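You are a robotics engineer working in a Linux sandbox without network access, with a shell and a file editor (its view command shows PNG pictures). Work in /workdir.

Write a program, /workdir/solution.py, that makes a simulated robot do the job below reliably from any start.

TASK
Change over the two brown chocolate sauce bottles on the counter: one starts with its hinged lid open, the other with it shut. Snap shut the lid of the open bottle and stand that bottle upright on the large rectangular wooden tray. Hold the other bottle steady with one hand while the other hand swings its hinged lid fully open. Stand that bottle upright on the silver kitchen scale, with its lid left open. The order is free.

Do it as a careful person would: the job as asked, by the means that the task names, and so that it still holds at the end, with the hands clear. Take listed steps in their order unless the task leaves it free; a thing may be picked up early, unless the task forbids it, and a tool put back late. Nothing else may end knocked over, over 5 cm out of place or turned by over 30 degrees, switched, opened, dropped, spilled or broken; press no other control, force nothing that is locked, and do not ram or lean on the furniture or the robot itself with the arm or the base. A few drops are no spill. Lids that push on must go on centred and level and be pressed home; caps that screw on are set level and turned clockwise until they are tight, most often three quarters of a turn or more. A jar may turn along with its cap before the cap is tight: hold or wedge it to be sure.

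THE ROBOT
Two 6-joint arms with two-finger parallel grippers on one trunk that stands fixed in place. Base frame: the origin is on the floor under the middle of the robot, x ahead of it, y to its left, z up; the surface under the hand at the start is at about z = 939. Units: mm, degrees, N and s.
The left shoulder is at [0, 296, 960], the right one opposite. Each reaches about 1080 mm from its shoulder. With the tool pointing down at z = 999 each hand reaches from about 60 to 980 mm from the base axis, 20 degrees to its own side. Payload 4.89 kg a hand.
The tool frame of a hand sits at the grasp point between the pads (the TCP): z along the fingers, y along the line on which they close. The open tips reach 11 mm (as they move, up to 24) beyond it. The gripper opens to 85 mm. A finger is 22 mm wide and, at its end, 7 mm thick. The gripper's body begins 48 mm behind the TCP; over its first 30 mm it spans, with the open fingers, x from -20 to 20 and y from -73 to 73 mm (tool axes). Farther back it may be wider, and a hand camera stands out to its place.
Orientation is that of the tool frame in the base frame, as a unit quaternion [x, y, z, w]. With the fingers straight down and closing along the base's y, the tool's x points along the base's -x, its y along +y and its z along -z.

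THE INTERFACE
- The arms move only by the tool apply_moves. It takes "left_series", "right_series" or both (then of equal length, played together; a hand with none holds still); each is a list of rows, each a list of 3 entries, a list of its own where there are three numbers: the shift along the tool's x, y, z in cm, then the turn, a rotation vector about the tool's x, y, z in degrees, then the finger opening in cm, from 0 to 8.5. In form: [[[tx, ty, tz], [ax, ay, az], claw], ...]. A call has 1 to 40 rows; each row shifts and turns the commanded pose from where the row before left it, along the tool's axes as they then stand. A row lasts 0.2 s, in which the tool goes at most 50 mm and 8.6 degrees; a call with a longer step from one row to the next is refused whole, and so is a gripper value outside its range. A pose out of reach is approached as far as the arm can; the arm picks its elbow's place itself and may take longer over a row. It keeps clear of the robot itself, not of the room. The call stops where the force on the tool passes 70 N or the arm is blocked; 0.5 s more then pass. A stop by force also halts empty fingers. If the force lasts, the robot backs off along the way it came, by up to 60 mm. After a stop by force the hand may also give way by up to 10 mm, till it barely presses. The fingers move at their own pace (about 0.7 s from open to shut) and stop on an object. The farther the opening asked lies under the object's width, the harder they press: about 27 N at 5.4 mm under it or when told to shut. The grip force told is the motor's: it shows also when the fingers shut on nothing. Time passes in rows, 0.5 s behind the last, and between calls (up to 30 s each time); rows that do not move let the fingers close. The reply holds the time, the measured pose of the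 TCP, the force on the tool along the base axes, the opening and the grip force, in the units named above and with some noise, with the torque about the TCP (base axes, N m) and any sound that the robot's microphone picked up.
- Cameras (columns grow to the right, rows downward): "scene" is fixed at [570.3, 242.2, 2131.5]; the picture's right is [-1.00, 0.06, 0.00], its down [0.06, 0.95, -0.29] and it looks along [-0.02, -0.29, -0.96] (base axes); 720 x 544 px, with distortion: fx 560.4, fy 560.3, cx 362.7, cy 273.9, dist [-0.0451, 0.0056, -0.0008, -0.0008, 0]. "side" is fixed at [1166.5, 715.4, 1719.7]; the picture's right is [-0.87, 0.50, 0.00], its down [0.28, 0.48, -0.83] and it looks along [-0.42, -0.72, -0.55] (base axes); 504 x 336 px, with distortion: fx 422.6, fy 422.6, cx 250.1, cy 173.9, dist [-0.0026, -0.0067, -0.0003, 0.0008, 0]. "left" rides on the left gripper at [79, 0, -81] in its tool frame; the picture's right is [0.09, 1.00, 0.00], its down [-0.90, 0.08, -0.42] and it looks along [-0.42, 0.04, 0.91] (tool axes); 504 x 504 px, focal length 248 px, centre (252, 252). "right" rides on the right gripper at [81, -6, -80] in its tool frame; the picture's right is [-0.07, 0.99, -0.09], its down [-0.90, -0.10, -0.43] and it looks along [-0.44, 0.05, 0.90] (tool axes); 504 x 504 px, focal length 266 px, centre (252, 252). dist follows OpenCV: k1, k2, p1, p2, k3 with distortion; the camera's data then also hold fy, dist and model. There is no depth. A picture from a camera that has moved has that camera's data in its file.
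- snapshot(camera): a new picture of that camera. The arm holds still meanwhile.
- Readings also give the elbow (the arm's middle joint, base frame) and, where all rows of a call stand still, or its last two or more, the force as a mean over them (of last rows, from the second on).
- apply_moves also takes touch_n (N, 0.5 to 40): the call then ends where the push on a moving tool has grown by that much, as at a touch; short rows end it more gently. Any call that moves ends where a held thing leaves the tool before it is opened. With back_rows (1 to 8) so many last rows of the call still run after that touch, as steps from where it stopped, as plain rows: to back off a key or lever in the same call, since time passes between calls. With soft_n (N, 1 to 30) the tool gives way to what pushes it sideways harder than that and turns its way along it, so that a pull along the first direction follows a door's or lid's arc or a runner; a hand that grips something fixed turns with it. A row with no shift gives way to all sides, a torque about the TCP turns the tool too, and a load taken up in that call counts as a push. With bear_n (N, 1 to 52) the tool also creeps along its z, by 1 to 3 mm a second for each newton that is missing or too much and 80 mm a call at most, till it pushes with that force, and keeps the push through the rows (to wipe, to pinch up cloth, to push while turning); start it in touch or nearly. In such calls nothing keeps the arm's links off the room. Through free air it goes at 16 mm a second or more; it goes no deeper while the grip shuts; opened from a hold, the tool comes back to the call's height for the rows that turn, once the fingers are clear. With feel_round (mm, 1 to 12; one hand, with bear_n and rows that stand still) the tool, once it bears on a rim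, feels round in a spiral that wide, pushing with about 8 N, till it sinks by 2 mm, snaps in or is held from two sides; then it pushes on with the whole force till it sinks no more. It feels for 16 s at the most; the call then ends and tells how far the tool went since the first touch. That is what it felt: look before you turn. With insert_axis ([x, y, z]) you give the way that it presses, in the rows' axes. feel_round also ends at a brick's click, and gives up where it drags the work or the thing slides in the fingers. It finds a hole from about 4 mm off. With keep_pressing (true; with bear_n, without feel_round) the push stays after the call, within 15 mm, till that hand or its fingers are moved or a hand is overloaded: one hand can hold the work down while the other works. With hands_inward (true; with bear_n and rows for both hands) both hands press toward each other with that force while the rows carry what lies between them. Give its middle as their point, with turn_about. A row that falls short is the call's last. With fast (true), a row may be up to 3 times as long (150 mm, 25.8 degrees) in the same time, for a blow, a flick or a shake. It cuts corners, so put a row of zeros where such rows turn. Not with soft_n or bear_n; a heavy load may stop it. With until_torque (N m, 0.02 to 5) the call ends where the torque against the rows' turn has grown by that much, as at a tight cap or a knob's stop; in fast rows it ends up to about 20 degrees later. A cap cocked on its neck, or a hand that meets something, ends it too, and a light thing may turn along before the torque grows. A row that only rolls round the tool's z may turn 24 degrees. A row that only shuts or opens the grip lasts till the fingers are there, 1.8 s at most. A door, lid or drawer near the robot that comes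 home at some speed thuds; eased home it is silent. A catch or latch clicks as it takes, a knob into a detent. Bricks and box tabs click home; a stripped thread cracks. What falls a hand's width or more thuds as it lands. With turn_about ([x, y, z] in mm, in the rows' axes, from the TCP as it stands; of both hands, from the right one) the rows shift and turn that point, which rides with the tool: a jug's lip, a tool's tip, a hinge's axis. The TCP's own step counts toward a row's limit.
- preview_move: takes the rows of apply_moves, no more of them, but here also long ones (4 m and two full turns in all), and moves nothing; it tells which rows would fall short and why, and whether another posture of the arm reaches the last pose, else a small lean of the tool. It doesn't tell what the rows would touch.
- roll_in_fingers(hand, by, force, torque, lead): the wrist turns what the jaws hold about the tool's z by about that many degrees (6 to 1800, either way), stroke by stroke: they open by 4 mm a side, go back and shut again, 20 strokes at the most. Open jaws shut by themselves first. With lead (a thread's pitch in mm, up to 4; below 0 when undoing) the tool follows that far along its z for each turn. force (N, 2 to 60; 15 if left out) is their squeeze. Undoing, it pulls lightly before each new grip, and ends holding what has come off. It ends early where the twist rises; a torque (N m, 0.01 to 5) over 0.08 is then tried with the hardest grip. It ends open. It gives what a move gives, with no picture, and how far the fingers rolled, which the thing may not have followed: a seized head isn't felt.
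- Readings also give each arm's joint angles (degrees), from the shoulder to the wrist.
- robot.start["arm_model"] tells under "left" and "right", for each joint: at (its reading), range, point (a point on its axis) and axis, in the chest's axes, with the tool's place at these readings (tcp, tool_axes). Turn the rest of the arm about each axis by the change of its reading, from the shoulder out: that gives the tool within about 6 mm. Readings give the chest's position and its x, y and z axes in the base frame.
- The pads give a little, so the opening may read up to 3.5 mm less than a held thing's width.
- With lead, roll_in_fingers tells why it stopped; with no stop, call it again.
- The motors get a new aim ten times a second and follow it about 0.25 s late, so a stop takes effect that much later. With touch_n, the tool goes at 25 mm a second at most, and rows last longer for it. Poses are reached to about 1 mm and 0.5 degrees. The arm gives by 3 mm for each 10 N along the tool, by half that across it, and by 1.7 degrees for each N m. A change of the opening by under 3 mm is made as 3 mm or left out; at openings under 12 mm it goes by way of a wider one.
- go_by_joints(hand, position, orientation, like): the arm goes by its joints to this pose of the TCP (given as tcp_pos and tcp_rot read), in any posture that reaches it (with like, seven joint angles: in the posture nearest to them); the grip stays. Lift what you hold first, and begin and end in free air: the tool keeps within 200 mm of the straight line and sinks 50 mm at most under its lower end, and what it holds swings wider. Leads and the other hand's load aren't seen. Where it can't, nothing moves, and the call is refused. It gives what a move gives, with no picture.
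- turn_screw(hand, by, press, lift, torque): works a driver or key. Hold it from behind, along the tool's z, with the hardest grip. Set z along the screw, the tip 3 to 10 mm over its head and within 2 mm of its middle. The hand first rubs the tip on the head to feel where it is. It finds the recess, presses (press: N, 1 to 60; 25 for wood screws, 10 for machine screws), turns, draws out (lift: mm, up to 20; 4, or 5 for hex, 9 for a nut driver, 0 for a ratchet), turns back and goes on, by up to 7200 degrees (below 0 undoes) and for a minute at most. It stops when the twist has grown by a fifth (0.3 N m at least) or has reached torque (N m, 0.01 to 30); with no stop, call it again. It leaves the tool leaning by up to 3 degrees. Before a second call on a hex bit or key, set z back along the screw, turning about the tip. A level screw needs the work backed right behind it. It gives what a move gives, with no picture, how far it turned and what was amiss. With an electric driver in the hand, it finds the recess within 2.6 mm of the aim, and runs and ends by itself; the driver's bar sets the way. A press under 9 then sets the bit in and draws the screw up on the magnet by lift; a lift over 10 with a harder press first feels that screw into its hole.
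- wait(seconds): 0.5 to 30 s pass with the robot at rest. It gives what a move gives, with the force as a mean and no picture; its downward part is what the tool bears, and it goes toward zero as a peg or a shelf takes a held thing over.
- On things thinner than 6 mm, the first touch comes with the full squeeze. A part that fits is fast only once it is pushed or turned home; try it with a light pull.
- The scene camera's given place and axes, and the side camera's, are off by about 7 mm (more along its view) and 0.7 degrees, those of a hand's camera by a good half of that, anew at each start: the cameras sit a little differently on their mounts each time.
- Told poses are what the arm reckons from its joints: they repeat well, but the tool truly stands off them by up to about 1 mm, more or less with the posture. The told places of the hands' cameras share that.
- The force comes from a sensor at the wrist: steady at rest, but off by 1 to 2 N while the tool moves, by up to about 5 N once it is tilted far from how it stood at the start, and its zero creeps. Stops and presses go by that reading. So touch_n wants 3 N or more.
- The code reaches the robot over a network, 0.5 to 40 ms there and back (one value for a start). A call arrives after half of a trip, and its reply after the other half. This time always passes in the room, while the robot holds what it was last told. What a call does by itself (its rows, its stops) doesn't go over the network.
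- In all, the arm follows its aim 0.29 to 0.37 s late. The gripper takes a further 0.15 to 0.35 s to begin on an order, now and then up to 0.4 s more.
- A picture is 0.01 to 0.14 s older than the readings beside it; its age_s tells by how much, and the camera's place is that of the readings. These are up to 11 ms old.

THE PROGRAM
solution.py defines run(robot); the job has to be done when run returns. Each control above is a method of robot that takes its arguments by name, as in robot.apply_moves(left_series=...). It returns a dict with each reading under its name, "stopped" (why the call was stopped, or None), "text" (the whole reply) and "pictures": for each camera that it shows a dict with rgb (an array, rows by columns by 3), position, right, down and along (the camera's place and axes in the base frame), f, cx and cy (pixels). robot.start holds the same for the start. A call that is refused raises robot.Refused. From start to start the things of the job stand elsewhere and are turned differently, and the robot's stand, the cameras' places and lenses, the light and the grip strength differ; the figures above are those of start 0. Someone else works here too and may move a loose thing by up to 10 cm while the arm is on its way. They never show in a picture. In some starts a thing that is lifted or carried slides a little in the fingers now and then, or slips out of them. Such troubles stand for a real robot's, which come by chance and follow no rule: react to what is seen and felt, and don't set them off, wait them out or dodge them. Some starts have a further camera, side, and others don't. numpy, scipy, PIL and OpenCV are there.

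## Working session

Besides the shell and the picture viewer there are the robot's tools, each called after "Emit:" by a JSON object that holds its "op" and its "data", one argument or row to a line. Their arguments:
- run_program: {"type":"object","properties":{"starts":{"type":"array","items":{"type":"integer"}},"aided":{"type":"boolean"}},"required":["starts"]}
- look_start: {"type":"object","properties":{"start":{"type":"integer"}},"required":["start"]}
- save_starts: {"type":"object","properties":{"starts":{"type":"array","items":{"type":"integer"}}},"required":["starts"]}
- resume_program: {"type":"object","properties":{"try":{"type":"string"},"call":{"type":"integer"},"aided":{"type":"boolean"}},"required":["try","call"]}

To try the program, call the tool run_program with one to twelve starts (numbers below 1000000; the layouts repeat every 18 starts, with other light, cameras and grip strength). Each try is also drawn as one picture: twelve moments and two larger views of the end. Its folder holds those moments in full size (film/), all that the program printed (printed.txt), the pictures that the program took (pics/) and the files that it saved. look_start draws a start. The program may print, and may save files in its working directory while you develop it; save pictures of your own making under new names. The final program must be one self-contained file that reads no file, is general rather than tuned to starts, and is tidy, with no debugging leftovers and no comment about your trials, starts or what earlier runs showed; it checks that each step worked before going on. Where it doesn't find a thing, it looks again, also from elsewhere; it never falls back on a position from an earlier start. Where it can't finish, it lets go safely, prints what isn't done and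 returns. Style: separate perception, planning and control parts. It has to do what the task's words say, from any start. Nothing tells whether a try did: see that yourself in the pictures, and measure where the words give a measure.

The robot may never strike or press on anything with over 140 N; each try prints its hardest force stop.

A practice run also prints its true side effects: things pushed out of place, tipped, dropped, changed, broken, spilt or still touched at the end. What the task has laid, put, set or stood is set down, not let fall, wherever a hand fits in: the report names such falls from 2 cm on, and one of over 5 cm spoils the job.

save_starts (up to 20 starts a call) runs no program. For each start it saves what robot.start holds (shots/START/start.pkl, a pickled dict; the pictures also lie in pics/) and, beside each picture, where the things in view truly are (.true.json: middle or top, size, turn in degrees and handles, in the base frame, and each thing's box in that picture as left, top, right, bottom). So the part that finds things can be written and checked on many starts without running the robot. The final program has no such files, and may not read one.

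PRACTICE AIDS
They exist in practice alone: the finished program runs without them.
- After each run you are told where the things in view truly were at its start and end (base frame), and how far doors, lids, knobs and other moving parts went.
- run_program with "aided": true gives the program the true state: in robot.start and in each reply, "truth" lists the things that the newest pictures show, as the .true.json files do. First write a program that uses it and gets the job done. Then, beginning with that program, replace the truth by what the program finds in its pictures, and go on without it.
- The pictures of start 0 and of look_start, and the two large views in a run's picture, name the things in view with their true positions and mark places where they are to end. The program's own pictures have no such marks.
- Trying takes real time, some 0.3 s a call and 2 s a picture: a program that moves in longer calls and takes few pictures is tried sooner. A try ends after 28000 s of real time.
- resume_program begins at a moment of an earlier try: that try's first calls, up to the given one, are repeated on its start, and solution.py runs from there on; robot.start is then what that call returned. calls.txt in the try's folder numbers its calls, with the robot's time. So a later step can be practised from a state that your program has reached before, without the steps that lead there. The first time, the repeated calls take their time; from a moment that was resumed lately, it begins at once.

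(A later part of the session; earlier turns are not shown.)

```bash
cd /workdir && for f in tloc tspot tspot2 tscene show x2; do echo "--- $f"; cat dev/$f.py; done; ls shots | head -50 | tr '\n' ' '; ls runs/009_start1; cat runs/009_start1/log.txt | cut -c1-220 | head -120
```

```text
--- tloc
exec(open('/workdir/dev/lib.py').read())
def groups(r,steps=('locate','survey')):
    g=[]
    for k,s in enumerate(r.shots):
        if s['cam'] in HANDS and s['step'] in steps:
            if g and g[-1][-1]==k-1 and r.shots[k-1]['cam']==s['cam']: g[-1].append(k)
            else: g.append([k])
    return g
def setup(r,g):
    cam=r.shots[g[0]]['cam']; T=r.true(g[-1]); tcp=np.array(r.shots[g[-1]]['read'][cam+'_tcp_pos'])
    if not T: return None
    p=pose_of(r.shots[g[-1]]['read'],cam); aim=tcp+heading(p.azimuth)*(120*np.tan(np.radians(.8*(90-p.pitch))))
    t=min(T,key=lambda b:level_distance(b.foot,aim)); views=[]
    for k in g:
        e=r.eyes(k); e.mounts=r.shots[-1]['mounts']; e.scene.counter_z=r.shots[-1]['z']
        views.append(e.view(e.picture(cam),[b for b in T if b is not t]))
    if abs(t.foot[2]-e.scene.counter_z-8)>16: return None
    return e,views,t
_fs=fit_score; FS=[]
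def fit_score(v,b):
    x=_fs(v,b); FS.append((x,b,[round(h/max(c,1),2) for h,c in (edge_support(w,b) for w in v)])); return x
if __name__=='__main__':
  M=[]
  ims=[];lab=[];n=0;E=[]
  for d in sorted(sum((glob.glob(f'/workdir/runs/{int(a):03d}_*') for a in sys.argv[1:]),[])):
    r=Run(d); seen=set()
    for g in groups(r):
        x=setup(r,g)
        if not x: continue
        e,views,t=x; key=(len(g),tuple(t.foot//8))
        if key in seen: continue
        seen.add(key); n+=1
        FS.clear(); b=e.find_near(views,Bottle(t.foot+[20,-15,0],turn(2,t.front+77),70.,0.993),130.)
        bad=b is None or level_distance(b.foot,t.foot)>3 or abs(wrap(b.front-t.front))>6 or abs(b.lid-t.lid)>6
        ok=lambda b: abs(wrap(b.front-t.front))<15 and abs(b.lid-t.lid)<10
        good=max([f for f in FS if ok(f[1])] or [(-999,0,[0])],key=lambda f:f[0]); M.append((round(good[0]-max([f[0] for f in FS if not ok(f[1])]+[-200])) if np.isfinite(good[0]) else -999,r.name,g[0],np.round(good[0]),[float(x) for x in good[2]]))
        if bad:
            print(r.name,g,b and (b.foot-t.foot,round(wrap(b.front-t.front)),round(b.lid),t.lid))
            for k,v in zip(g,views): ims+=[draw(r.rgb(k),v,b or t,size=200),draw(r.rgb(k),v,t,size=200,layer=True)]; lab+=[f'{r.name}:{k}','']
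        else: E.append([*(b.at(166.3)-t.at(166.3)),wrap(b.front-t.front),b.lid-t.lid])
  for m in sorted(M)[:8]+sorted(M,key=lambda m:min(m[4]))[:5]: print(*m)
  print(n,'groups; mean',np.mean(E,0),'sd',np.std(E,0),'max',np.abs(E).max(0))
  if ims: mont(ims[:48],8,'v/a.png',lab)
--- tspot
exec(open('/workdir/dev/lib.py').read())
def truth(i):
    t={}
    for f in glob.glob(f'shots/{i}/pics/*.true.json'):
        for o in json.load(open(f))['things']: t[(o['name'],str(o.get('centre')))]=o
    return list(t.values())
class R: pass
ims=[]
ids=range(int(sys.argv[1]),int(sys.argv[2]))
for i in ids:
    s=pickle.load(open(f'shots/{i}/start.pkl','rb'))
    r=R(); r.start=s; r.snapshot=lambda camera: s
    arms=Arms(r); e=Eyes(r,arms.spheres)
    p=e.picture('scene')
    c=f'/tmp/scene{i}.pkl'
    if os.path.exists(c):
        d=pickle.load(open(c,'rb')); e.scene.counter,e.scene.tray,e.scene.scale=[Rectangle(**x) for x in d]
    else:
        ok=e.read_scene(p)
        if not ok: print(i,'scene fail',e.scene); continue
        pickle.dump([vars(x) for x in (e.scene.counter,e.scene.tray,e.scene.scale)],open(c,'wb'))
    T=[o for o in truth(i) if o['name']=='chocolate sauce bottle']
    view=e.view(p); v0=e.view(p)
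    feet = e.scene.grounded(Grid((380.0, -520.0), (1100.0, 520.0), 7.0).points)
    out=[]
    im=np.hstack([s['pictures']['scene']['rgb'][...,::-1]]).copy(); lk=np.uint8(255*np.dstack([v0.likeness*v0.seen+0.5*(1-v0.seen),v0.likeness*v0.seen,v0.likeness*v0.seen]))
    for _ in range(4):
        b=find_standing([view],feet,1.0); votes,area=agreement([view],b); view.leave_out(b)
        d=min(level_distance(t['centre'],b.foot) for t in T) if T else -1
        out.append(f'{votes/max(area,1):.2f}/{area:.0f} d{d:.0f}')
        px,hulls=outlines(p,b)
        for h in hulls: cv2.polylines(lk,[np.int32(16*px[h])],True,(0,255,0),1,cv2.LINE_AA,4)
    print(i,len(T),out)
    ims.append(np.hstack([im[130:400,260:420],lk[130:400,260:420]]))
mont(ims,5,'v/a.png',[str(i) for i in ids])
--- tspot2
exec(open('/workdir/dev/lib.py').read())
def truth(i):
    t={}
    for f in glob.glob(f'shots/{i}/pics/*.true.json'):
        for o in json.load(open(f))['things']: t[(o['name'],str(o.get('centre')))]=o
    return list(t.values())
class R: pass
ims=[]
ids=range(int(sys.argv[1]),int(sys.argv[2]))
for i in ids:
    s=pickle.load(open(f'shots/{i}/start.pkl','rb'))
    r=R(); r.start=s; r.snapshot=lambda camera: s
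    arms=Arms(r); e=Eyes(r,arms.spheres)
    p=e.picture('scene')
    c=f'/tmp/scene{i}.pkl'
    if os.path.exists(c):
        d=pickle.load(open(c,'rb')); e.scene.counter,e.scene.tray,e.scene.scale=[Rectangle(**x) for x in d]
    else:
        ok=e.read_scene(p)
        if not ok: print(i,'scene fail',e.scene); continue
        pickle.dump([vars(x) for x in (e.scene.counter,e.scene.tray,e.scene.scale)],open(c,'wb'))
    T=[o for o in truth(i) if o['name']=='chocolate sauce bottle']
    view=e.view(p); v0=e.view(p)
    feet = e.scene.grounded(Grid((380.0, -520.0), (1100.0, 520.0), 7.0).points)
    out=[]
    im=np.hstack([s['pictures']['scene']['rgb'][...,::-1]]).copy(); lk=np.uint8(255*np.dstack([v0.likeness*v0.seen+0.5*(1-v0.seen),v0.likeness*v0.seen,v0.likeness*v0.seen]))
    for _ in range(3):
        b=find_standing([view],feet,1.0); votes,area=agreement([view],b)
        sp=standing_places([view],b.foot[None,None])[0,0]
        m=silhouette(p,b); k=np.sqrt(m.sum())/10; ring=(cv2.dilate(m,disc(3*k))>0)&~(cv2.dilate(m,disc(k))>0)&(view.seen>0); ins=(cv2.erode(m,disc(k/2))>0)&(view.seen>0)
        dark=ramp(-p.light,0.25,0.55)
        if ins.any() and ring.any(): extra=f' sp{sp:.2f} lk{view.likeness[ins].mean()-view.likeness[ring].mean():.2f} dk{dark[ins].mean()-dark[ring].mean():.2f} L{np.median(p.light[ring])-np.median(p.light[ins]):.2f} c{e.scene.counter.depth_of(b.foot):.0f}'
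        else: extra=''
        view.leave_out(b)
        d=min(level_distance(t['centre'],b.foot) for t in T) if T else -1
        out.append(f'{votes/max(area,1):.2f}/{area:.0f} d{d:.0f}'+extra)
        px,hulls=outlines(p,b)
        for h in hulls: cv2.polylines(lk,[np.int32(16*px[h])],True,(0,255,0),1,cv2.LINE_AA,4)
    print(i,len(T),out)
    ims.append(np.hstack([im[130:400,260:420],lk[130:400,260:420]]))
mont(ims,5,'v/a.png',[str(i) for i in ids])
--- tscene
import pickle,json,glob,sys,time,os
sys.path.insert(0,'dev')
from mont import mont
exec(open('src/a_geometry.py').read()+open('src/b_scene.py').read())
def truth(i):
    t={}
    for f in glob.glob(f'shots/{i%18}/pics/*.true.json'):
        for o in json.load(open(f))['things']: t[(o['name'],str(o.get('centre')))]=o
    return list(t.values())
_b=best_rectangle; Q=[]
def best_rectangle(*a):
    r=_b(*a); Q.append(round(float(r[1]),2)); return r
ims=[];ids=sorted(map(int,os.listdir('shots')))
if len(sys.argv)>1: ids=[i for i in ids if int(sys.argv[1])<=i<int(sys.argv[2])]
for i in ids:
    s=pickle.load(open(f'shots/{i}/start.pkl','rb')); T={o['name']:o for o in truth(i)}
    t0=time.time(); Q.clear()
    p=Picture(s['pictures']['scene'],939.)
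    tray=find_tray(p,939.); sc=find_scale(p,939.,tray) if tray else None
    c=find_counter(p,939.); top=c.depth_of(ROOM.points)>0; bare=~find_clutter(p,939.)
    tt=T['wooden tray']; ts=T['kitchen scale pan']
    print(i,Q,'tray',tray and ((tray.centre-tt['centre'])[:2], round(wrap(2*(tray.yaw-tt['yaw']))/2),round(tray.size[0])),'scale',sc and ((sc.centre+18*heading(sc.yaw)-ts['top'])[:2].round(),round(wrap(sc.yaw-ts['yaw']-90))),'edge',c.yaw,round(np.linalg.norm(c.centre)-400))
    im=p.plan(s['pictures']['scene']['rgb'][...,::-1],ROOM,939.).astype(np.uint8)
    im[top&~bare]=im[top&~bare]//2+np.uint8([0,0,127]); im[~top]//=3
    ims.append(cv2.resize(im,None,fx=.55,fy=.55,interpolation=cv2.INTER_AREA))
mont(ims,6,'v/a.png',[str(i) for i in ids])
--- show
exec(open('/workdir/dev/lib.py').read())
ims=[];lab=[]
for a in sys.argv[2:]:
    n,ks=a.split(':'); r=Run(n)
    for k in map(int,ks.split(',')):
        im=r.rgb(k)[...,::-1]; im=(255*(im/255.)**0.7).astype(np.uint8)
        ims.append(cv2.resize(im,None,fx=420/im.shape[0],fy=420/im.shape[0],interpolation=cv2.INTER_AREA)); lab.append(f'{n}:{k} {r.shots[k]["cam"]} {r.shots[k]["step"]}')
mont(ims,int(sys.argv[1]),'/workdir/v/a.png',lab)
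--- x2

def _x(robot):
    arms = Arms(robot); arms.opening['right'] = 0
    p = arms.pose('right'); d = heading(p.azimuth)
    def say(t): _print(t, arms.reading['time'], arms.pose('right').position - p.position, round(arms.pose('right').azimuth - p.azimuth), arms.force('right'), arms.reading['stopped'])
    arms.settle('right'); say('start')
    arms.feel('right', [replace(p, azimuth=p.azimuth - 80).moved(d * 30)], 2.5, 5); say('turn')
    arms.feel('right', [p], 2.5, 5); say('back')
    arms.feel('right', [p.moved(d * 100)], 2.5, 5); say('far')
    arms.move('right', [p.moved(-UP * 9)], 15); say('low')
    arms.feel('right', [p.moved(d * 60 - UP * 17)], 3, 5); say('diag')
    arms.settle('right'); say('end')
_run = _x
0 1 10 11 12 13 14 15 16 17 18 19 2 20 21 22 23 24 25 26 27 28 29 3 30 31 32 33 34 35 36 37 4 5 6 7 8 9 calls.txt
film
film.png
log.txt
pics
printed.txt
shots.pkl
solution.py
== survey
   #1 t2.1 l [330.1, 330.4, 1269] F[-0.1, -0.5, 0] w85.2 g0.0 
   #1 t2.1 r [329.7, -330, 1269.3] F[0.7, 0.1, -0.2] w85.2 g0.1 
   #2 snap0 scene [([651, -112, 1023], 169, 0, 140.4), ([655, 53, 1023], 169, 0, -0.0)]
   find_tray -> R([1009.   68.] 8 469)[('tray', [1007, 65], -172.0)] 1.9s
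   find_scale -> R([664. 365.] 6 220)[(' pan', [692, 360], -85.0)] 2.9s
   spot_bottles -> [B([646.  49. 939.] f95 l2 s1.000 ERR[-9.  -4.  -0.8] top-1.7 yaw16 tilt0 truelid-0.0), B([ 645. -118.  939.] f79 l134 s1.000 ERR[-6.  -6.  -0.8] top-1.7 yaw0 tilt0 truelid140.4)] 0.6s
   #3 t10.8 l [582.3, 88.4, 1189.1] F[-1, -1, -1.7] w85.2 g0.1 
   #4 snap1 left [([651, -112, 1023], 169, 0, 140.4), ([655, 53, 1023], 169, 0, -0.0)]
   #5 t13.7 l [649.4, 77.8, 1203.7] F[-0.5, -1.5, 0] w85.2 g0.1 
   #6 snap2 left [([651, -112, 1023], 169, 0, 140.4), ([655, 53, 1023], 169, 0, -0.0)]
   #7 t18.1 l [632.8, 39.8, 1184.1] F[0.5, -0.1, -0.2] w85.2 g0.0 
   #8 snap3 left [([651, -112, 1023], 169, 0, 140.4), ([655, 53, 1023], 169, 0, -0.0)]
   study -> B([655.8  52.9 942.8] f78 l-1 s0.990 ERR[ 0.8 -0.1  2.1] top0.4 yaw-1 tilt0 truelid-0.0) 0.4s
   #9 t21.8 l [329.5, 329.6, 1272.9] F[-0.3, 0.1, 0.3] w85.2 g0.1 
   #9 t21.8 r [330.5, -329.5, 1272.1] F[0.1, 0, -0.3] w85.2 g0.0 
   #10 t24.5 r [578.2, -153, 1189.8] F[0.8, -2, -1.4] w85.2 g0.1 
   #11 snap4 right [([651, -112, 1023], 169, 0, 140.4), ([655, 53, 1023], 169, 0, -0.0)]
   #12 t27.4 r [621.9, -100.1, 1204] F[0.6, -0.5, -0.4] w85.2 g0.0 
   #13 snap5 right [([651, -112, 1023], 169, 0, 140.4), ([655, 53, 1023], 169, 0, -0.0)]
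   #14 t31.8 r [645.8, -134.3, 1183.8] F[0.5, -0.1, -0.3] w85.2 g0.2 
   #15 snap6 right [([651, -112, 1023], 169, 0, 140.4), ([655, 53, 1023], 169, 0, -0.0)]
   study -> B([ 650.7 -112.8  942.9] f78 l139 s0.988 ERR[-0.3 -0.8  2.1] top0.2 yaw-1 tilt0 truelid140.4) 0.3s
   #16 t35.6 l [330, 330.4, 1272.9] F[0, -0.4, 0.1] w85.2 g0.1 
   #16 t35.6 r [330.3, -329.5, 1273.1] F[0.4, 0.1, -0.4] w85.2 g0.0 
== advance shut
== look_over
   #17 t36.9 l [329.8, 330.3, 1271.9] F[-0.4, -0.1, 0.6] w85.2 g0.1 
   #17 t36.9 r [330.4, -330.7, 1272] F[0.6, 0.2, -0.1] w85.2 g0.0 
   #18 snap7 scene [([651, -112, 1023], 169, 0, 140.4), ([655, 53, 1023], 169, 0, -0.0)]
   find_tray -> R([1015.   74.] 8 469)[('tray', [1007, 65], -172.0)] 1.8s
   find_scale -> R([673. 368.] 6 220)[(' pan', [692, 360], -85.0)] 2.6s
   spot_bottles -> [B([653.   54.  942.8] f88 l2 s0.988 ERR[-2.  1.  2.] top0.1 yaw9 tilt0 truelid-0.0), B([ 652.  -113.   942.8] f80 l140 s0.988 ERR[ 1. -1.  2.] top0.1 yaw1 tilt0 truelid140.4)] 0.5s
== locate shut
   #19 t44.7 r [585.9, -114, 1192.5] F[1.6, -2.1, -1.4] w85.2 g0.1 
   #20 snap8 right [([651, -112, 1023], 169, 0, 140.4), ([655, 53, 1023], 169, 0, -0.0)]
   #21 t47.2 r [634.7, -133.3, 1193.2] F[0, -0.7, -0.4] w85.2 g0.1 
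   #22 snap9 right [([651, -112, 1023], 169, 0, 140.4), ([655, 53, 1023], 169, 0, -0.0)]
   find_near -> B([ 651.4 -112.4  942.5] f80 l140 s0.988 ERR[ 0.4 -0.4  1.7] top-0.2 yaw1 tilt0 truelid140.4) 0.3s
   #23 t50.5 l [329.8, 329.4, 1273.4] F[0.2, -0.1, -0.2] w85.2 g0.1 
   #23 t50.5 r [329, -327.8, 1273.7] F[0.4, 0, -0.3] w85.2 g0.0 
   plan_setdown -> [left, [1015.    74.   954.8], -20.00] 0.8s
   plan_work -> Plan([ 645.  -135.   942.8] f45 left -90.0 mover right (0, 90.0)) 0.7s
== take right shut
   #24 t55.3 r [651.7, -112.1, 1167] F[0.6, 0.2, -0.1] w66.0 g0.0 
   #25 snap10 right [([651, -112, 1023], 169, 0, 140.4), ([655, 53, 1023], 169, 0, -0.0)]
   find_near -> B([ 651.  -112.5  943.3] f78 l140 s0.988 ERR[ 0.  -0.5  2.5] top0.6 yaw-1 tilt0 truelid140.4) 0.1s
   #26 t57.1 r [650.8, -112.9, 1113.2] F[0.3, 0, -0.6] w66.0 g0.0 
   #27 t59.0 r [651, -112.9, 1113.3] F[0.5, 0.6, -0.4] w37.6 g25.4 
== carry right shut
   carry_height -> 956.84 0.0s
   #28 t59.8 r [650.6, -112.5, 1126.1] F[0.3, -0.2, -4.1] w37.6 g25.2 
   #29 t61.5 r [645.7, -134.8, 1126.6] F[0.7, -0.4, -3.5] w37.6 g25.6 
   #30 t63.6 r [644.8, -134.3, 1113.2] F[0.9, 0.4, -3] w37.6 g25.8 stopped in row 7 (right hand): TOUCH
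   #31 t65.4 r [644.8, -134.3, 1113.2] F[0.9, 0, -0.3] w65.5 g0.0 
   #32 t66.8 r [644.2, -134.5, 1168.1] F[0.8, -0.4, -0.8] w65.5 g0.0 
   #33 t69.9 l [329.4, 329.8, 1273.2] F[-0.3, 0.2, 0.3] w85.2 g0.1 
   #33 t69.9 r [330.1, -328.8, 1274.5] F[0.5, 0, 0] w65.5 g0.1 
== take left shut
   #34 t73.9 l [598.9, -85.9, 1081.6] F[-0.6, -1.7, -2.2] w85.2 g0.0 
   #35 snap11 left [([644, -133, 1023], 134, 0, 140.4), ([655, 53, 1023], 169, 0, -0.0)]
   find_near -> B([ 645.7 -134.2  942. ] f45 l140 s0.988 ERR[ 1.7 -1.2  1.2] top-0.8 yaw1 tilt0 truelid140.4) 0.2s
   #36 t76.0 l [637.9, -125.6, 1032.5] F[-1, -2.2, -2.1] w85.2 g0.1 
   #37 t78.0 l [637.7, -125.7, 1032.6] F[-1.3, -1.9, -2.2] w45.6 g24.5 
== snap_shut right
   #38 t81.2 r [573.2, -207.7, 1106.6] F[1.4, -1.9, -1.7] w0.0 g21.2 
   #39 t82.5 r [593, -186.6, 1108.2] F[1.1, -1.5, -2.1] w0.0 g21.4 
   #40 t88.3 r [643.6, -136.9, 1147.6] F[1.4, -1.4, -1.8] w0.0 g21.1 
   #41 t91.8 r [643.2, -136.4, 1139.1] F[2.8, -2.1, 0.1] w0.0 g16.8 heard: click | stopped in row 15 (right hand): TOUCH
   #42 t93.0 r [643.4, -137, 1161.1] F[2, -2.2, -1.9] w0.0 g21.0 
   #43 t94.7 r [583.8, -195.1, 1193.3] F[1.9, -1.7, -1.9] w85.2 g0.1 
   #44 snap12 right [([644, -133, 1024], 134, 0, -0.0), ([655, 53, 1023], 169, 0, -0.0)]
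   find_near -> B([ 644.4 -133.2  941.7] f43 l2 s0.988 ERR[ 0.4 -0.2 -0.2] top-1.1 yaw-1 tilt0 truelid-0.0) 0.1s
   #45 t97.5 r [329.8, -330.9, 1272.9] F[0.6, 0.4, -0.7] w85.2 g0.0 
== deliver left shut
   plan_setdown -> [left, [1015.    74.   954.8], -20.00] 0.5s
== carry left shut
   carry_height -> 1116.84 0.0s
   #46 t101.1 l [638.1, -126.4, 1206.6] F[-1.1, -1.7, -6.5] w45.6 g25.0 
   #47 t104.9 l [1003.6, 77, 1207.1] F[-1.1, -0.5, -6.6] w45.6 g24.9 
   #48 t113.6 l [1005.3, 76.9, 1088.5] F[-1.1, -0.9, -6.6] w45.6 g25.3 
   #49 t117.9 l [1004.9, 76.9, 1041.7] F[-0.9, -1.3, -5] w45.6 g25.3 stopped in row 17 (left hand): TOUCH
   #50 t119.7 l [1004.9, 76.9, 1041.6] F[-1, -0.9, -2.9] w85.2 g0.0 
   #51 t121.4 l [953, 96, 1091.9] F[-0.3, -1.4, -3] w85.2 g0.1 
== advance shut
== look_over
   #52 t126.2 l [330.3, 328.9, 1276.1] F[-0.4, -0.8, -0.3] w85.2 g0.1 
   #52 t126.2 r [329.7, -329.8, 1273.2] F[0.1, 0.1, 0.1] w85.2 g0.0 
   #53 snap13 scene [([1014, 72, 1032], 159, 0, -0.0), ([655, 53, 1023], 169, 0, -0.0)]
   find_tray -> R([1015.   74.] 8 469)[('tray', [1007, 65], -172.0)] 1.5s
   find_scale -> R([673. 368.] 6 220)[(' pan', [692, 360], -85.0)] 2.4s
   spot_bottles -> [B([1021.    82.   954.8] f65 l26 s0.988 ERR[ 7. 10.  5.] top3.1 yaw-4 tilt0 truelid-0.0), B([653.   54.  942.8] f88 l2 s0.988 ERR[-2.  1.  2.] top0.1 yaw9 tilt0 truelid-0.0)] 0.4s
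== locate shut
   #54 t135.2 l [955.3, 118.8, 1205.6] F[-1, -1.6, -2.4] w85.2 g0.1 
   #55 snap14 left [([1014, 72, 1032], 159, 0, -0.0), ([655, 53, 1023], 169, 0, -0.0)]
   #56 t137.3 l [939.6, 75.1, 1204.7] F[-0.4, -0.2, -2.8] w85.2 g0.0 
   #57 snap15 left [([1014, 72, 1032], 159, 0, -0.0), ([655, 53, 1023], 169, 0, -0.0)]
   find_near -> B([1015.4   72.8  951.9] f69 l1 s0.988 ERR[1.4 0.8 2.1] top0.2 yaw-0 tilt0 truelid-0.0) 0.3s
   #58 t142.0 l [330.8, 331.3, 1272.1] F[0.5, -0.1, -0.3] w85.2 g0.1 
   #58 t142.0 r [330.2, -330.1, 1273.1] F[0.3, 0.3, -0.1] w85.2 g0.1 
== advance open
== look_over
   #59 t143.3 l [331, 330.3, 1272.3] F[-0.1, -0.3, 0.1] w85.2 g0.1 
   #59 t143.3 r [330.1, -330.1, 1271.8] F[0.6, 0.4, 0.1] w85.2 g0.2 
   #60 snap16 scene [([1014, 72, 1032], 159, 0, -0.0), ([655, 53, 1023], 169, 0, -0.0)]
   find_tray -> R([1015.   74.] 8 469)[('tray', [1007, 65], -172.0)] 1.6s
   find_scale -> R([673. 368.] 6 220)[(' pan', [692, 360], -85.0)] 2.6s
   spot_bottles -> [B([1021.    82.   954.8] f66 l26 s0.988 ERR[ 7. 10.  5.] top3.1 yaw-3 tilt0 truelid-0.0), B([653.   54.  942.8] f88 l2 s0.988 ERR[-2.  1.  2.] top0.1 yaw9 tilt0 truelid-0.0)] 0.5s
== locate open
   #61 t151.2 l [619.8, 106, 1191.4] F[-0.3, -1.5, -0.9] w85.2 g0.0 
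   #62 snap17 left [([1014, 72, 1032], 159, 0, -0.0), ([655, 53, 1023], 169, 0, -0.0)]
   #63 t153.7 l [630.7, 56.4, 1192.5] F[-0.2, 0.2, -0.8] w85.2 g0.1 
   #64 snap18 left [([1014, 72, 1032], 159, 0, -0.0), ([655, 53, 1023], 169, 0, -0.0)]
   find_near -> B([655.8  52.9 942.8] f78 l-1 s0.990 ERR[ 0.8 -0.1  2.1] top0.4 yaw-1 tilt0 truelid-0.0) 0.3s
   #65 t157.2 l [330.2, 330.5, 1271.3] F[0.3, 0.2, -0.3] w85.2 g0.1 
   #65 t157.2 r [329.9, -329.6, 1273.2] F[0.8, 0.2, -0.5] w85.2 g0.0 
   plan_setdown -> [left, [690.9 369.9 960.8], 0.00] 0.1s
   plan_work -> Plan([660.   60.  942.8] f-135 left 90.0 mover left (0, 90.0)) 0.9s
== take left open
   #66 t162.3 l [656.2, 53.6, 1165.8] F[-0.5, -0.1, 0.1] w66.0 g0.0 
```

```bash
cd /workdir && python3 - <<'E'
import cv2,numpy as np
a=cv2.imread('start0/pics/000_scene.png'); b=cv2.imread('start0/pics/000_side.png')
b=cv2.resize(b,None,fx=544/336,fy=544/336)
cv2.imwrite('v/a.png',np.hstack([a,b[:544]]))
E
python3 dev/tspot2.py 0 38 > /tmp/spot.txt 2>&1; cut -c1-260 /tmp/spot.txt; cp v/a.png v/spot.png; python3 - <<'E'
import cv2,numpy as np
a=cv2.imread('/workdir/start0/pics/000_scene.png'); b=cv2.imread('/workdir/start0/pics/000_side.png')
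b=cv2.resize(b,None,fx=544/336,fy=544/336)
cv2.imwrite('/workdir/v/a.png',np.hstack([a,b[:544]]))
E
```

```text
0 2 ['0.60/986 d9 sp1.00 lk0.84 dk0.95 L1.01 c191', '0.34/1638 d9 sp0.39 lk0.65 dk0.89 L0.98 c168', '-0.05/1495 d403 sp0.19 lk0.29 dk0.13 L0.08 c309']
1 2 ['0.72/1401 d9 sp0.99 lk0.88 dk0.93 L0.91 c203', '0.79/2044 d10 sp0.83 lk0.93 dk0.95 L1.10 c184', '-0.45/1099 d162 sp0.41 lk0.26 dk0.38 L0.25 c350']
2 2 ['0.26/820 d6 sp0.93 lk0.62 dk0.87 L0.73 c145', '0.28/1043 d9 sp0.61 lk0.64 dk0.88 L1.14 c261', '0.26/1535 d752 sp0.63 lk0.63 dk0.65 L0.47 c141']
3 2 ['0.72/682 d17 sp0.84 lk0.86 dk0.64 L1.08 c73', '0.53/708 d21 sp0.82 lk0.76 dk0.93 L0.87 c202', '-0.43/507 d220 sp0.34 lk0.18 dk0.27 L0.25 c362']
4 2 ['0.69/826 d10 sp1.00 lk0.92 dk0.97 L1.03 c219', '0.69/1328 d11 sp0.99 lk0.91 dk0.98 L0.92 c174', '0.18/1808 d488 sp0.51 lk0.44 dk-0.01 L0.49 c193']
5 2 ['0.43/1068 d3 sp0.93 lk0.73 dk0.81 L0.81 c161', '0.55/1479 d1 sp0.83 lk0.79 dk0.95 L0.96 c128', '0.08/1720 d508 sp0.41 lk0.38 dk0.07 L0.66 c209']
6 2 ['0.48/982 d18 sp0.88 lk0.75 dk0.84 L1.05 c71', '0.27/672 d15 sp0.77 lk0.65 dk0.90 L0.84 c194', '0.13/917 d727 sp0.31 lk0.50 dk0.34 L0.21 c80']
7 2 ['0.63/696 d18 sp1.00 lk0.83 dk0.80 L1.10 c268', '0.46/751 d18 sp0.67 lk0.70 dk0.89 L0.88 c119', '-0.43/918 d705 sp0.26 lk0.20 dk0.17 L0.11 c169']
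8 2 ['0.65/662 d13 sp0.93 lk0.83 dk0.84 L0.87 c143', '0.33/772 d14 sp0.63 lk0.61 dk0.58 L0.74 c65', '0.29/1075 d768 sp0.64 lk0.60 dk0.53 L0.61 c104']
9 2 ['0.64/1271 d8 sp0.87 lk0.84 dk0.93 L1.23 c170', '0.62/1448 d4 sp0.90 lk0.85 dk0.87 L1.14 c255', '0.09/1787 d460 sp0.16 lk0.24 dk0.00 L-0.11 c-131']
10 2 ['0.29/931 d16 sp0.89 lk0.71 dk0.86 L0.69 c161', '0.34/1366 d18 sp0.66 lk0.62 dk0.84 L0.82 c226', '-0.15/1500 d403 sp0.45 lk0.35 dk0.39 L1.15 c277']
11 2 ['0.60/1545 d11 sp1.00 lk0.82 dk0.87 L0.99 c106', '0.42/1200 d12 sp0.79 lk0.71 dk0.90 L0.71 c178', '-0.06/1109 d226 sp0.65 lk0.43 dk0.40 L0.23 c389']
12 2 ['0.43/1168 d8 sp0.95 lk0.76 dk0.95 L0.75 c177', '0.36/1613 d9 sp0.67 lk0.69 dk0.85 L1.13 c215', '-0.05/1575 d361 sp0.38 lk0.33 dk0.33 L0.50 c336']
13 2 ['0.61/694 d27 sp0.93 lk0.82 dk0.65 L0.88 c79', '0.38/786 d25 sp0.72 lk0.68 dk0.80 L0.73 c133', '0.04/1188 d763 sp0.54 lk0.52 dk0.38 L0.33 c116']
14 2 ['0.50/1253 d13 sp0.90 lk0.79 dk0.75 L0.80 c263', '0.51/1574 d12 sp0.86 lk0.80 dk0.95 L0.75 c276', '0.73/1180 d567 sp0.23 lk0.66 dk0.58 L0.70 c121']
15 2 ['0.53/523 d13 sp0.87 lk0.75 dk0.93 L0.75 c107', '0.41/515 d8 sp0.73 lk0.71 dk0.88 L0.75 c146', '-0.62/386 d195 sp0.19 lk0.11 dk0.28 L0.21 c331']
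16 2 ['0.51/511 d8 sp0.94 lk0.76 dk0.92 L0.71 c124', '0.48/522 d7 sp0.81 lk0.75 dk0.81 L0.75 c104', '0.17/828 d765 sp0.55 lk0.56 dk0.41 L0.32 c98']
17 2 ['0.52/1431 d5 sp0.84 lk0.76 dk0.90 L0.84 c144', '0.27/1371 d2 sp0.42 lk0.62 dk0.58 L1.02 c258', '0.36/1351 d705 sp0.56 lk0.62 dk0.50 L0.72 c110']
18 2 ['0.64/1207 d10 sp0.94 lk0.83 dk0.89 L1.09 c189', '0.64/1416 d9 sp0.85 lk0.87 dk0.95 L0.93 c164', '-0.24/1019 d147 sp0.68 lk0.36 dk0.40 L0.22 c241']
19 2 ['0.67/1338 d16 sp0.99 lk0.92 dk0.95 L0.83 c172', '0.39/914 d23 sp0.66 lk0.77 dk0.80 L0.67 c196', '-0.60/930 d191 sp0.29 lk0.15 dk0.47 L0.24 c344']
20 2 ['0.70/1489 d13 sp0.82 lk0.90 dk0.95 L0.98 c144', '0.68/1748 d13 sp0.74 lk0.88 dk0.98 L1.00 c264', '-0.41/1154 d260 sp0.33 lk0.20 dk0.30 L0.27 c358']
21 2 ['0.54/945 d4 sp1.00 lk0.83 dk0.85 L1.03 c81', '0.20/1140 d6 sp0.60 lk0.56 dk0.81 L0.86 c211', '-0.02/1201 d342 sp0.16 lk0.31 dk0.16 L0.10 c346']
22 2 ['0.51/1284 d9 sp0.99 lk0.79 dk0.83 L0.93 c224', '0.47/1772 d5 sp0.85 lk0.75 dk0.93 L0.96 c179', '0.20/2208 d528 sp0.52 lk0.41 dk0.02 L0.43 c154']
23 2 ['0.46/2156 d17 sp0.72 lk0.57 dk0.56 L0.85 c160', '0.46/1045 d13 sp0.71 lk0.71 dk0.78 L0.78 c118', '0.04/2127 d538 sp0.32 lk0.35 dk0.06 L0.51 c188']
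24 2 ['0.50/803 d17 sp0.99 lk0.77 dk0.89 L0.76 c196', '0.35/1139 d16 sp0.62 lk0.70 dk0.97 L0.97 c70', '0.24/1611 d669 sp0.63 lk0.61 dk0.63 L0.63 c101']
25 2 ['0.52/639 d12 sp0.95 lk0.76 dk0.75 L1.01 c273', '0.30/749 d13 sp0.64 lk0.61 dk0.91 L0.98 c118', '-0.37/632 d162 sp0.31 lk0.20 dk0.13 L0.14 c248']
26 2 ['0.51/880 d4 sp0.93 lk0.74 dk0.85 L1.11 c131', '0.51/954 d6 sp0.80 lk0.74 dk0.41 L0.81 c60', '-0.36/797 d207 sp0.23 lk0.19 dk0.16 L0.05 c238']
27 2 ['0.65/1244 d8 sp0.94 lk0.85 dk0.91 L1.12 c173', '0.71/1402 d5 sp0.94 lk0.88 dk0.84 L1.06 c259', '-0.28/1450 d463 sp0.29 lk0.22 dk0.30 L0.53 c304']
28 2 ['0.22/1375 d3 sp0.80 lk0.62 dk0.89 L0.83 c153', '0.39/1761 d7 sp0.77 lk0.66 dk0.81 L1.03 c218', '-0.44/1261 d196 sp0.27 lk0.23 dk0.25 L0.06 c224']
29 2 ['0.56/1108 d11 sp0.97 lk0.83 dk0.90 L0.87 c177', '0.56/1389 d11 sp0.90 lk0.75 dk0.84 L0.98 c108', '-0.55/1008 d220 sp0.20 lk0.13 dk0.31 L0.15 c368']
30 2 ['0.17/453 d13 sp0.82 lk0.65 dk0.95 L0.77 c180', '0.16/651 d7 sp0.51 lk0.52 dk0.74 L0.76 c236', '-0.25/842 d285 sp0.24 lk0.21 dk-0.00 L0.06 c352']
31 2 ['0.65/1391 d14 sp1.00 lk0.92 dk0.92 L1.11 c79', '0.72/1703 d13 sp0.95 lk0.95 dk0.96 L0.82 c133', '-0.13/2351 d434 sp0.24 lk0.29 dk0.17 L0.16 c352']
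32 2 ['0.60/914 d11 sp0.89 lk0.79 dk0.59 L0.69 c259', '0.43/795 d16 sp0.63 lk0.69 dk0.84 L0.78 c274', '0.67/1684 d553 sp0.37 lk0.60 dk0.50 L0.84 c118']
33 2 ['0.71/1525 d8 sp0.83 lk0.87 dk0.78 L0.81 c109', '0.73/1808 d8 sp0.79 lk0.90 dk0.95 L1.10 c152', '-0.32/1335 d195 sp0.28 lk0.22 dk0.23 L0.27 c344']
34 2 ['0.70/834 d18 sp0.80 lk0.89 dk0.66 L0.92 c113', '0.65/769 d16 sp0.78 lk0.84 dk0.76 L0.94 c123', '-0.36/635 d190 sp0.45 lk0.21 dk0.05 L0.07 c268']
35 2 ['0.32/981 d33 sp0.70 lk0.64 dk0.81 L0.81 c275', '0.22/1011 d11 sp0.51 lk0.62 dk0.85 L0.67 c146', '0.70/766 d745 sp0.53 lk0.84 dk0.77 L0.89 c92']
36 2 ['0.71/495 d9 sp1.00 lk0.93 dk0.95 L0.73 c188', '0.80/702 d7 sp0.99 lk0.95 dk0.94 L0.81 c162', '-0.29/492 d147 sp0.39 lk0.30 dk0.47 L0.20 c326']
37 2 ['0.28/581 d14 sp0.91 lk0.62 dk0.86 L0.91 c195', '0.50/805 d4 sp0.82 lk0.73 dk0.88 L0.98 c169', '-0.55/531 d186 sp0.25 lk0.13 dk0.32 L0.22 c347']
```

View /workdir/v/a.png

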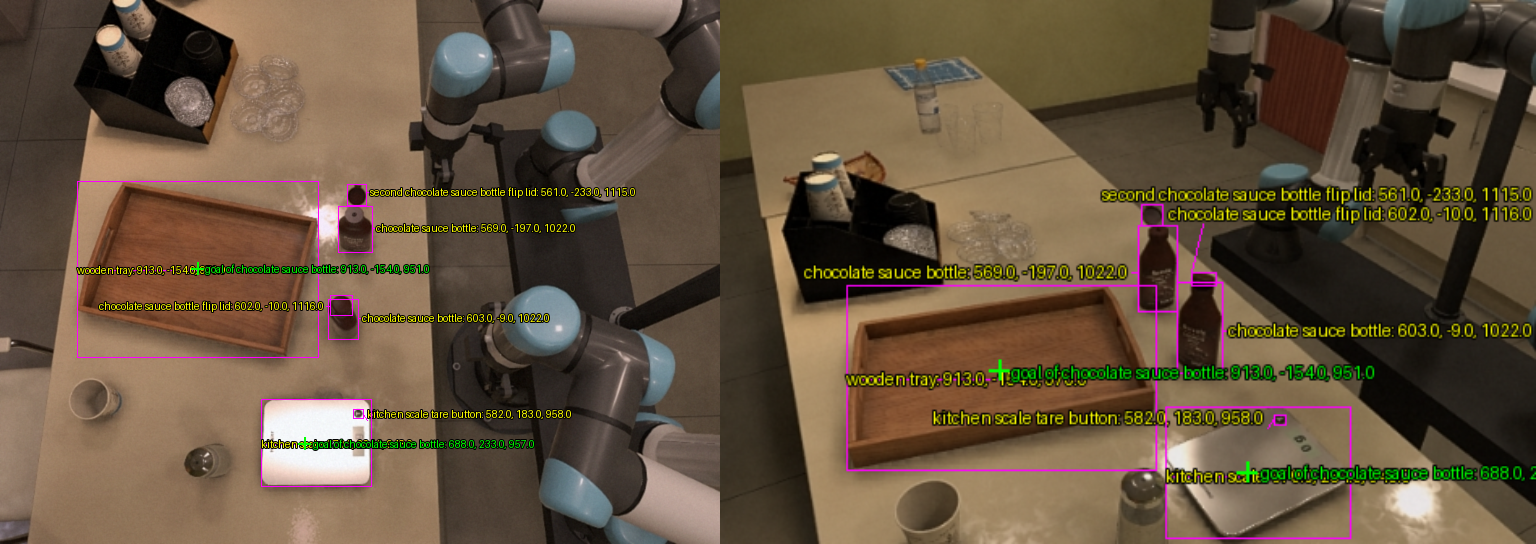

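```bash
cd /workdir && for d in runs/009_* runs/010_*; do awk -v n=$d '/^== swing_open/{p=1;print n; next} /^==/{p=0} p&&/^   #/{print}' $d/log.txt | cut -c1-130 | sed 's/stopped in row//; s/hand)//' | awk '{print}' ; done | grep -v "w85" | head -120
```

```text
runs/009_start0
   #78 t186.0 r [550, -72.9, 1098] F[1.5, 1.7, 1.6] w0.0 g21.6 
   #79 t187.1 r [563.8, -59.2, 1097.8] F[0.9, 1.7, 1.6] w0.0 g21.7 
   #80 t188.4 r [563.8, -59.3, 1097.7] F[1, 1.1, 1.8] w0.0 g21.8 
   #81 t189.7 r [568.5, -53.9, 1097.6] F[-1.9, -1.2, 2.4] w0.0 g21.9 
   #82 t190.9 r [568.5, -53.8, 1097.6] F[-2.2, -1, 1.8] w0.0 g21.8 
   #83 t194.2 r [572.8, -50.3, 1119.6] F[-0.5, 0.3, 1.5] w0.0 g17.3 
   #84 t197.3 r [601.1, -21.2, 1132.4] F[0.8, 1.6, 1.2] w0.0 g21.9 
   #85 t200.4 r [607.3, -15.2, 1130.9] F[0.8, 0.8, 2.1] w0.0 g17.1  13 (right : TOUCH
   #86 t201.7 r [599.1, -23.9, 1149.8] F[1.3, 1.4, 1.1] w0.0 g22.2 
   #87 t203.8 r [538.9, -84.1, 1191.4] F[0.5, 1.3, 1.1] w84.8 g0.0 
   #88 snap21 right [([909, -150, 1031], 19, 0, -0.0), ([598, -20, 1022], -45, 1, 150.0)]
   #89 t206.9 r [329.6, -329.4, 1270.9] F[-0.4, -0.1, 0.1] w84.8 g0.0 
runs/009_start1
   #79 t191.9 r [609, 8.7, 1100.3] F[2.2, -1.8, -2.8] w0.0 g21.2 
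   #80 t192.9 r [622.1, 22.7, 1100.1] F[2, -2.2, -3.4] w0.0 g21.2 
   #81 t194.2 r [622.1, 22.7, 1100] F[2.1, -2.1, -3.3] w0.0 g21.1 
   #82 t195.4 r [627.6, 28, 1099.9] F[0.2, -3.4, -2] w0.0 g21.2 
   #83 t196.6 r [627.5, 27.9, 1099.9] F[0.1, -3.5, -1.9] w0.0 g20.7 
   #84 t197.4 r [627.9, 28.2, 1100] F[-0.8, -4.1, -2.8] w0.0 g20.3 
   #85 t198.7 r [627.9, 28.3, 1100] F[-0.5, -4.2, -2.3] w0.0 g21.7 
   #86 t201.9 r [632.4, 32.6, 1122.6] F[2.7, -1.8, -3.7] w0.0 g20.7 
   #87 t204.9 r [659.9, 60.4, 1134.8] F[2.1, -1.7, -3.1] w0.0 g21.6 
   #88 t208.2 r [667, 68.2, 1132.6] F[2.2, -1.8, -1.9] w0.0 g16.4  14 (right : TOUCH
   #89 t209.5 r [659.1, 58.9, 1151.3] F[2.5, -1.3, -3.3] w0.0 g21.3 
   #91 snap21 right [([1014, 72, 1032], 159, 0, -0.0), ([657, 61, 1024], -45, 1, 150.0)]
runs/009_start2
   #109 t260.5 r [506.1, -214.6, 1106.4] F[0.1, 0.5, 0] w0.0 g26.1 
   #110 t261.6 r [519.8, -200.6, 1105.8] F[0.1, 0, -0.1] w0.0 g25.5 
   #111 t262.9 r [519.7, -200.7, 1105.7] F[-0.2, -0.2, -0.3] w0.0 g25.3 
   #112 t264.1 r [525.7, -195.3, 1106] F[-2.1, -1.3, 0] w0.0 g26.2 
   #113 t265.4 r [525.6, -195.3, 1106] F[-1.8, -1.6, -0.2] w0.0 g25.8 
   #114 t266.3 r [526.5, -195, 1106] F[-3.8, -2.5, 0.2] w0.0 g26.3 
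   #115 t267.5 r [526.5, -195, 1106.1] F[-3.5, -2.5, 0.2] w0.0 g25.4 
   #116 t270.8 r [530, -190.2, 1129.8] F[-2.9, -3.3, -0.8] w0.0 g26.0 
   #117 t273.9 r [555, -168, 1141.6] F[-12.9, -19, 1.9] w0.0 g22.0 
   #118 t276.5 r [558.9, -163.1, 1141.9] F[-2.6, -3.3, 1] w0.0 g25.5  10 (right : TOUCH
   #119 t278.4 r [551, -170.4, 1160.1] F[-0.5, 0.4, 0] w0.0 g26.1 
   #121 snap30 right [([1050, -155, 1039], 21, 0, -0.0), ([565, -160, 1032], 138, 7, -0.0)]
runs/009_start2
   #163 t380.4 r [583.6, 266.2, 1106.7] F[-0.9, 0.5, 0.1] w0.0 g23.6 
   #164 t381.5 r [595.7, 280.6, 1105.4] F[-0.2, 0.6, 0.1] w0.0 g24.5 
   #165 t382.8 r [595.7, 280.6, 1105.7] F[-0.2, 0.2, 0.1] w0.0 g24.6 
   #166 t384.1 r [601.6, 286.2, 1105.9] F[-1.2, -0.2, 0.4] w0.0 g24.5 
   #167 t385.3 r [601.5, 286.3, 1105.9] F[-1.1, 0.3, 0.1] w0.0 g24.4 
   #168 t386.2 r [602.7, 287.1, 1106.3] F[-4, -1.9, -0.1] w0.0 g23.8 
   #169 t387.5 r [602.8, 287.1, 1106.3] F[-4, -1.7, 0.5] w0.0 g24.0 
   #170 t390.7 r [606.2, 291.2, 1129.4] F[-3.4, -3.1, -0.1] w0.0 g22.0 
   #171 t393.8 r [631.5, 313.6, 1144.8] F[-13.4, -18.2, 3.7] w0.0 g22.0 
   #172 t395.4 r [636.7, 320.7, 1141.3] F[-0.2, 1.2, 0.8] w0.0 g24.5  5 (right : TOUCH
   #173 t396.6 r [628.2, 312.1, 1160] F[-0.1, 0.5, 0.2] w0.0 g24.6 
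   #175 snap40 right [([1050, -155, 1039], 21, 0, -0.0), ([635, 317, 1031], 138, 4, -0.0)]
runs/009_start3
   #84 t184.1 r [533.6, -67.3, 1098.9] F[1.3, -0.1, -0.7] w0.0 g14.8 
   #85 t185.2 r [546.2, -52.8, 1098.1] F[1.1, -0.3, -0.2] w0.0 g15.3 
   #86 t186.4 r [546.3, -52.8, 1098.2] F[0.9, -0.4, -0.5] w0.0 g14.7 
   #87 t187.7 r [550.5, -47.4, 1098.1] F[0.4, -3, -1.2] w0.0 g14.9 
   #88 t188.9 r [550.5, -47.4, 1098.1] F[0.2, -3.2, -1] w0.0 g15.2 
   #89 t189.7 r [551.3, -46.6, 1098.3] F[-1.2, -4.6, -0.5] w0.0 g15.3 
   #90 t191.0 r [551.3, -46.6, 1098.3] F[-1.3, -4.7, -0.8] w0.0 g15.4 
   #91 t194.2 r [554, -42.3, 1120] F[-0.2, -2.6, -1.1] w0.0 g15.4 
   #92 t197.2 r [577.7, -10.5, 1131.2] F[0.6, -0.5, -0.4] w0.0 g15.6 
   #93 t199.9 r [582.8, -4.3, 1130.4] F[0.7, -0.4, -0.2] w0.0 g16.0  11 (right : TOUCH
   #94 t201.2 r [575, -13.8, 1150] F[1.3, 0.2, -0.8] w0.0 g15.6 
   #96 snap32 right [([634, -228, 1024], 45, 0, 150.0), ([579, -13, 1024], -38, 2, 150.0)]
runs/009_start4
   #73 t157.3 r [504.5, 21.4, 1096] F[-3, -1.2, 4.7] w0.0 g29.0 
   #74 t158.3 r [518.5, 34.5, 1095] F[-3.3, -1, 4.4] w0.0 g29.6 
   #75 t159.6 r [518.3, 34.4, 1094.9] F[-3, -0.8, 4.3] w0.0 g29.0 
   #76 t160.8 r [524.4, 40.3, 1095] F[-3.7, -2.3, 4.4] w0.0 g28.5 
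   #77 t162.0 r [524.3, 40.2, 1095.1] F[-3, -1.4, 4.2] w0.0 g28.5 
   #78 t162.8 r [525.3, 41, 1095.5] F[-6.1, -3.9, 4.4] w0.0 g29.0 
   #79 t164.1 r [525.3, 41.1, 1095.5] F[-5.6, -4.1, 4.6] w0.0 g28.7 
   #80 t167.5 r [529.5, 45.7, 1118.6] F[-4.7, -1.9, 4.2] w0.0 g28.6 
   #81 t170.5 r [557.4, 73.1, 1130.2] F[-3, -1.1, 4.4] w0.0 g29.1 
   #82 t173.9 r [564.9, 81.1, 1128.4] F[-2.9, -1.2, 6.8] w0.0 g25.8  14 (right : TOUCH
   #83 t175.1 r [555.8, 72.2, 1147.3] F[-2.9, -0.5, 4.6] w0.0 g28.4 
   #85 snap28 right [([579, -160, 1019], 93, 0, 150.0), ([555, 73, 1019], -43, 0, 150.0)]
runs/009_start5
   #94 t215.9 r [519.3, -186.6, 1098.7] F[-1, -0.2, 1.4] w0.0 g19.6 
   #95 t216.9 r [532.5, -174.2, 1098.1] F[-1.3, -0.3, 1] w0.0 g19.0 
   #96 t218.2 r [532.4, -174.3, 1098.1] F[-1.3, -0.3, 1] w0.0 g18.7 
   #97 t219.3 r [538.3, -168.8, 1097.8] F[-2.7, -0.8, 0.9] w0.0 g19.3 
   #98 t220.6 r [538.3, -168.9, 1097.9] F[-2.7, -1, 0.6] w0.0 g19.6 
   #99 t221.4 r [539, -167.8, 1098.2] F[-4.2, -2.8, 1.2] w0.0 g19.5 
   #100 t222.6 r [539, -167.7, 1098.2] F[-3.9, -2.8, 1] w0.0 g19.1 
   #101 t225.8 r [543.7, -163.2, 1121.3] F[-1.5, 0.1, 0.8] w0.0 g18.9 
   #102 t228.8 r [570.8, -135.2, 1133.4] F[-1.4, -0.5, 1.5] w0.0 g18.7 
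   #103 t232.5 r [579.2, -126.9, 1130.8] F[-1.3, -0.3, 1.8] w0.0 g14.2  16 (right : TOUCH
   #104 t233.7 r [571, -135.8, 1150.1] F[-1.2, -0.1, 0.9] w0.0 g19.2 
   #106 snap28 right [([934, -163, 1031], 41, 0, -0.0), ([569, -135, 1022], -43, 1, 150.0)]
runs/009_start6
   #78 t181.2 r [536.1, -8.3, 1096.5] F[1.9, 0.8, 4.7] w0.0 g26.4 
   #79 t182.2 r [550, 5.6, 1096.4] F[1.6, 0.8, 4.3] w0.0 g27.0 
   #80 t183.5 r [550, 5.5, 1096.4] F[1.6, 0.5, 4.1] w0.0 g26.9 
   #81 t184.7 r [555.1, 10.5, 1097] F[-0.8, -1.9, 4.8] w0.0 g27.0 
   #82 t185.9 r [555, 10.5, 1097] F[-1, -2, 4.4] w0.0 g26.8 
   #83 t189.2 r [559.7, 14.5, 1119.9] F[1.2, 0.8, 4.3] w0.0 g26.7 
   #84 t192.2 r [588, 43.2, 1132] F[1.5, 0.9, 4] w0.0 g26.6 
   #85 t195.4 r [593.7, 49.5, 1129.9] F[1, 0.5, 5.1] w0.0 g27.6  13 (right : TOUCH
   #86 t196.6 r [585.8, 41.1, 1149.3] F[1.6, 0.6, 4.2] w0.0 g27.4 
   #87 t198.7 r [524.4, -20.4, 1190.4] F[0.7, 0.3, 3.6] w84.8 g0.0 
   #88 snap21 right [([1024, 80, 1031], 160, 0, -0.0), ([585, 44, 1022], -47, 1, 150.0)]
   #89 t201.9 r [328.6, -328.7, 1270.4] F[-0.2, -0.4, 0.2] w84.8 g0.1 
runs/009_start8
   #73 t178.0 r [475.3, -21.1, 1106.2] F[2, 0.6, 0] w0.0 g33.7 
   #74 t179.1 r [489.1, -7.9, 1104.7] F[2.3, 0.5, -0.1] w0.0 g34.1 
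   #75 t180.4 r [489.2, -8.1, 1104.7] F[2.2, 0.3, -0.1] w0.0 g34.0 
   #76 t181.6 r [495, -2.7, 1104.7] F[0.3, -0.5, -0.1] w0.0 g34.0 
   #77 t182.9 r [495.1, -2.7, 1104.7] F[0.5, -0.3, -0.3] w0.0 g34.0 
   #78 t183.8 r [495.6, -2.1, 1105] F[-1.5, -1.5, 0] w0.0 g34.1 
   #79 t185.1 r [495.6, -2.1, 1105] F[-1.4, -1.8, -0.1] w0.0 g34.0 
   #80 t188.3 r [500, 2, 1128.4] F[0.6, -1.9, -1] w0.0 g33.3 
   #81 t191.4 r [527.5, 29.9, 1139.6] F[2, 0.3, 0] w0.0 g33.7 
   #82 t194.0 r [532.8, 34.8, 1138.7] F[1, 0, 1] w0.0 g32.4  10 (right : TOUCH
   #83 t195.3 r [523.9, 26.9, 1158.6] F[2.3, 0.9, -0.4] w0.0 g33.8 
   #85 snap28 right [([509, -204, 1030], -50, 0, 145.5), ([525, 30, 1030], -43, 0, 150.0)]
runs/009_start8
   #128 t287.2 r [428.7, 279, 1103.8] F[2, 0.5, -0.3] w0.0 g32.2 
   #129 t288.3 r [442.9, 293.5, 1104.6] F[2, 0.5, 0] w0.0 g32.5 
```

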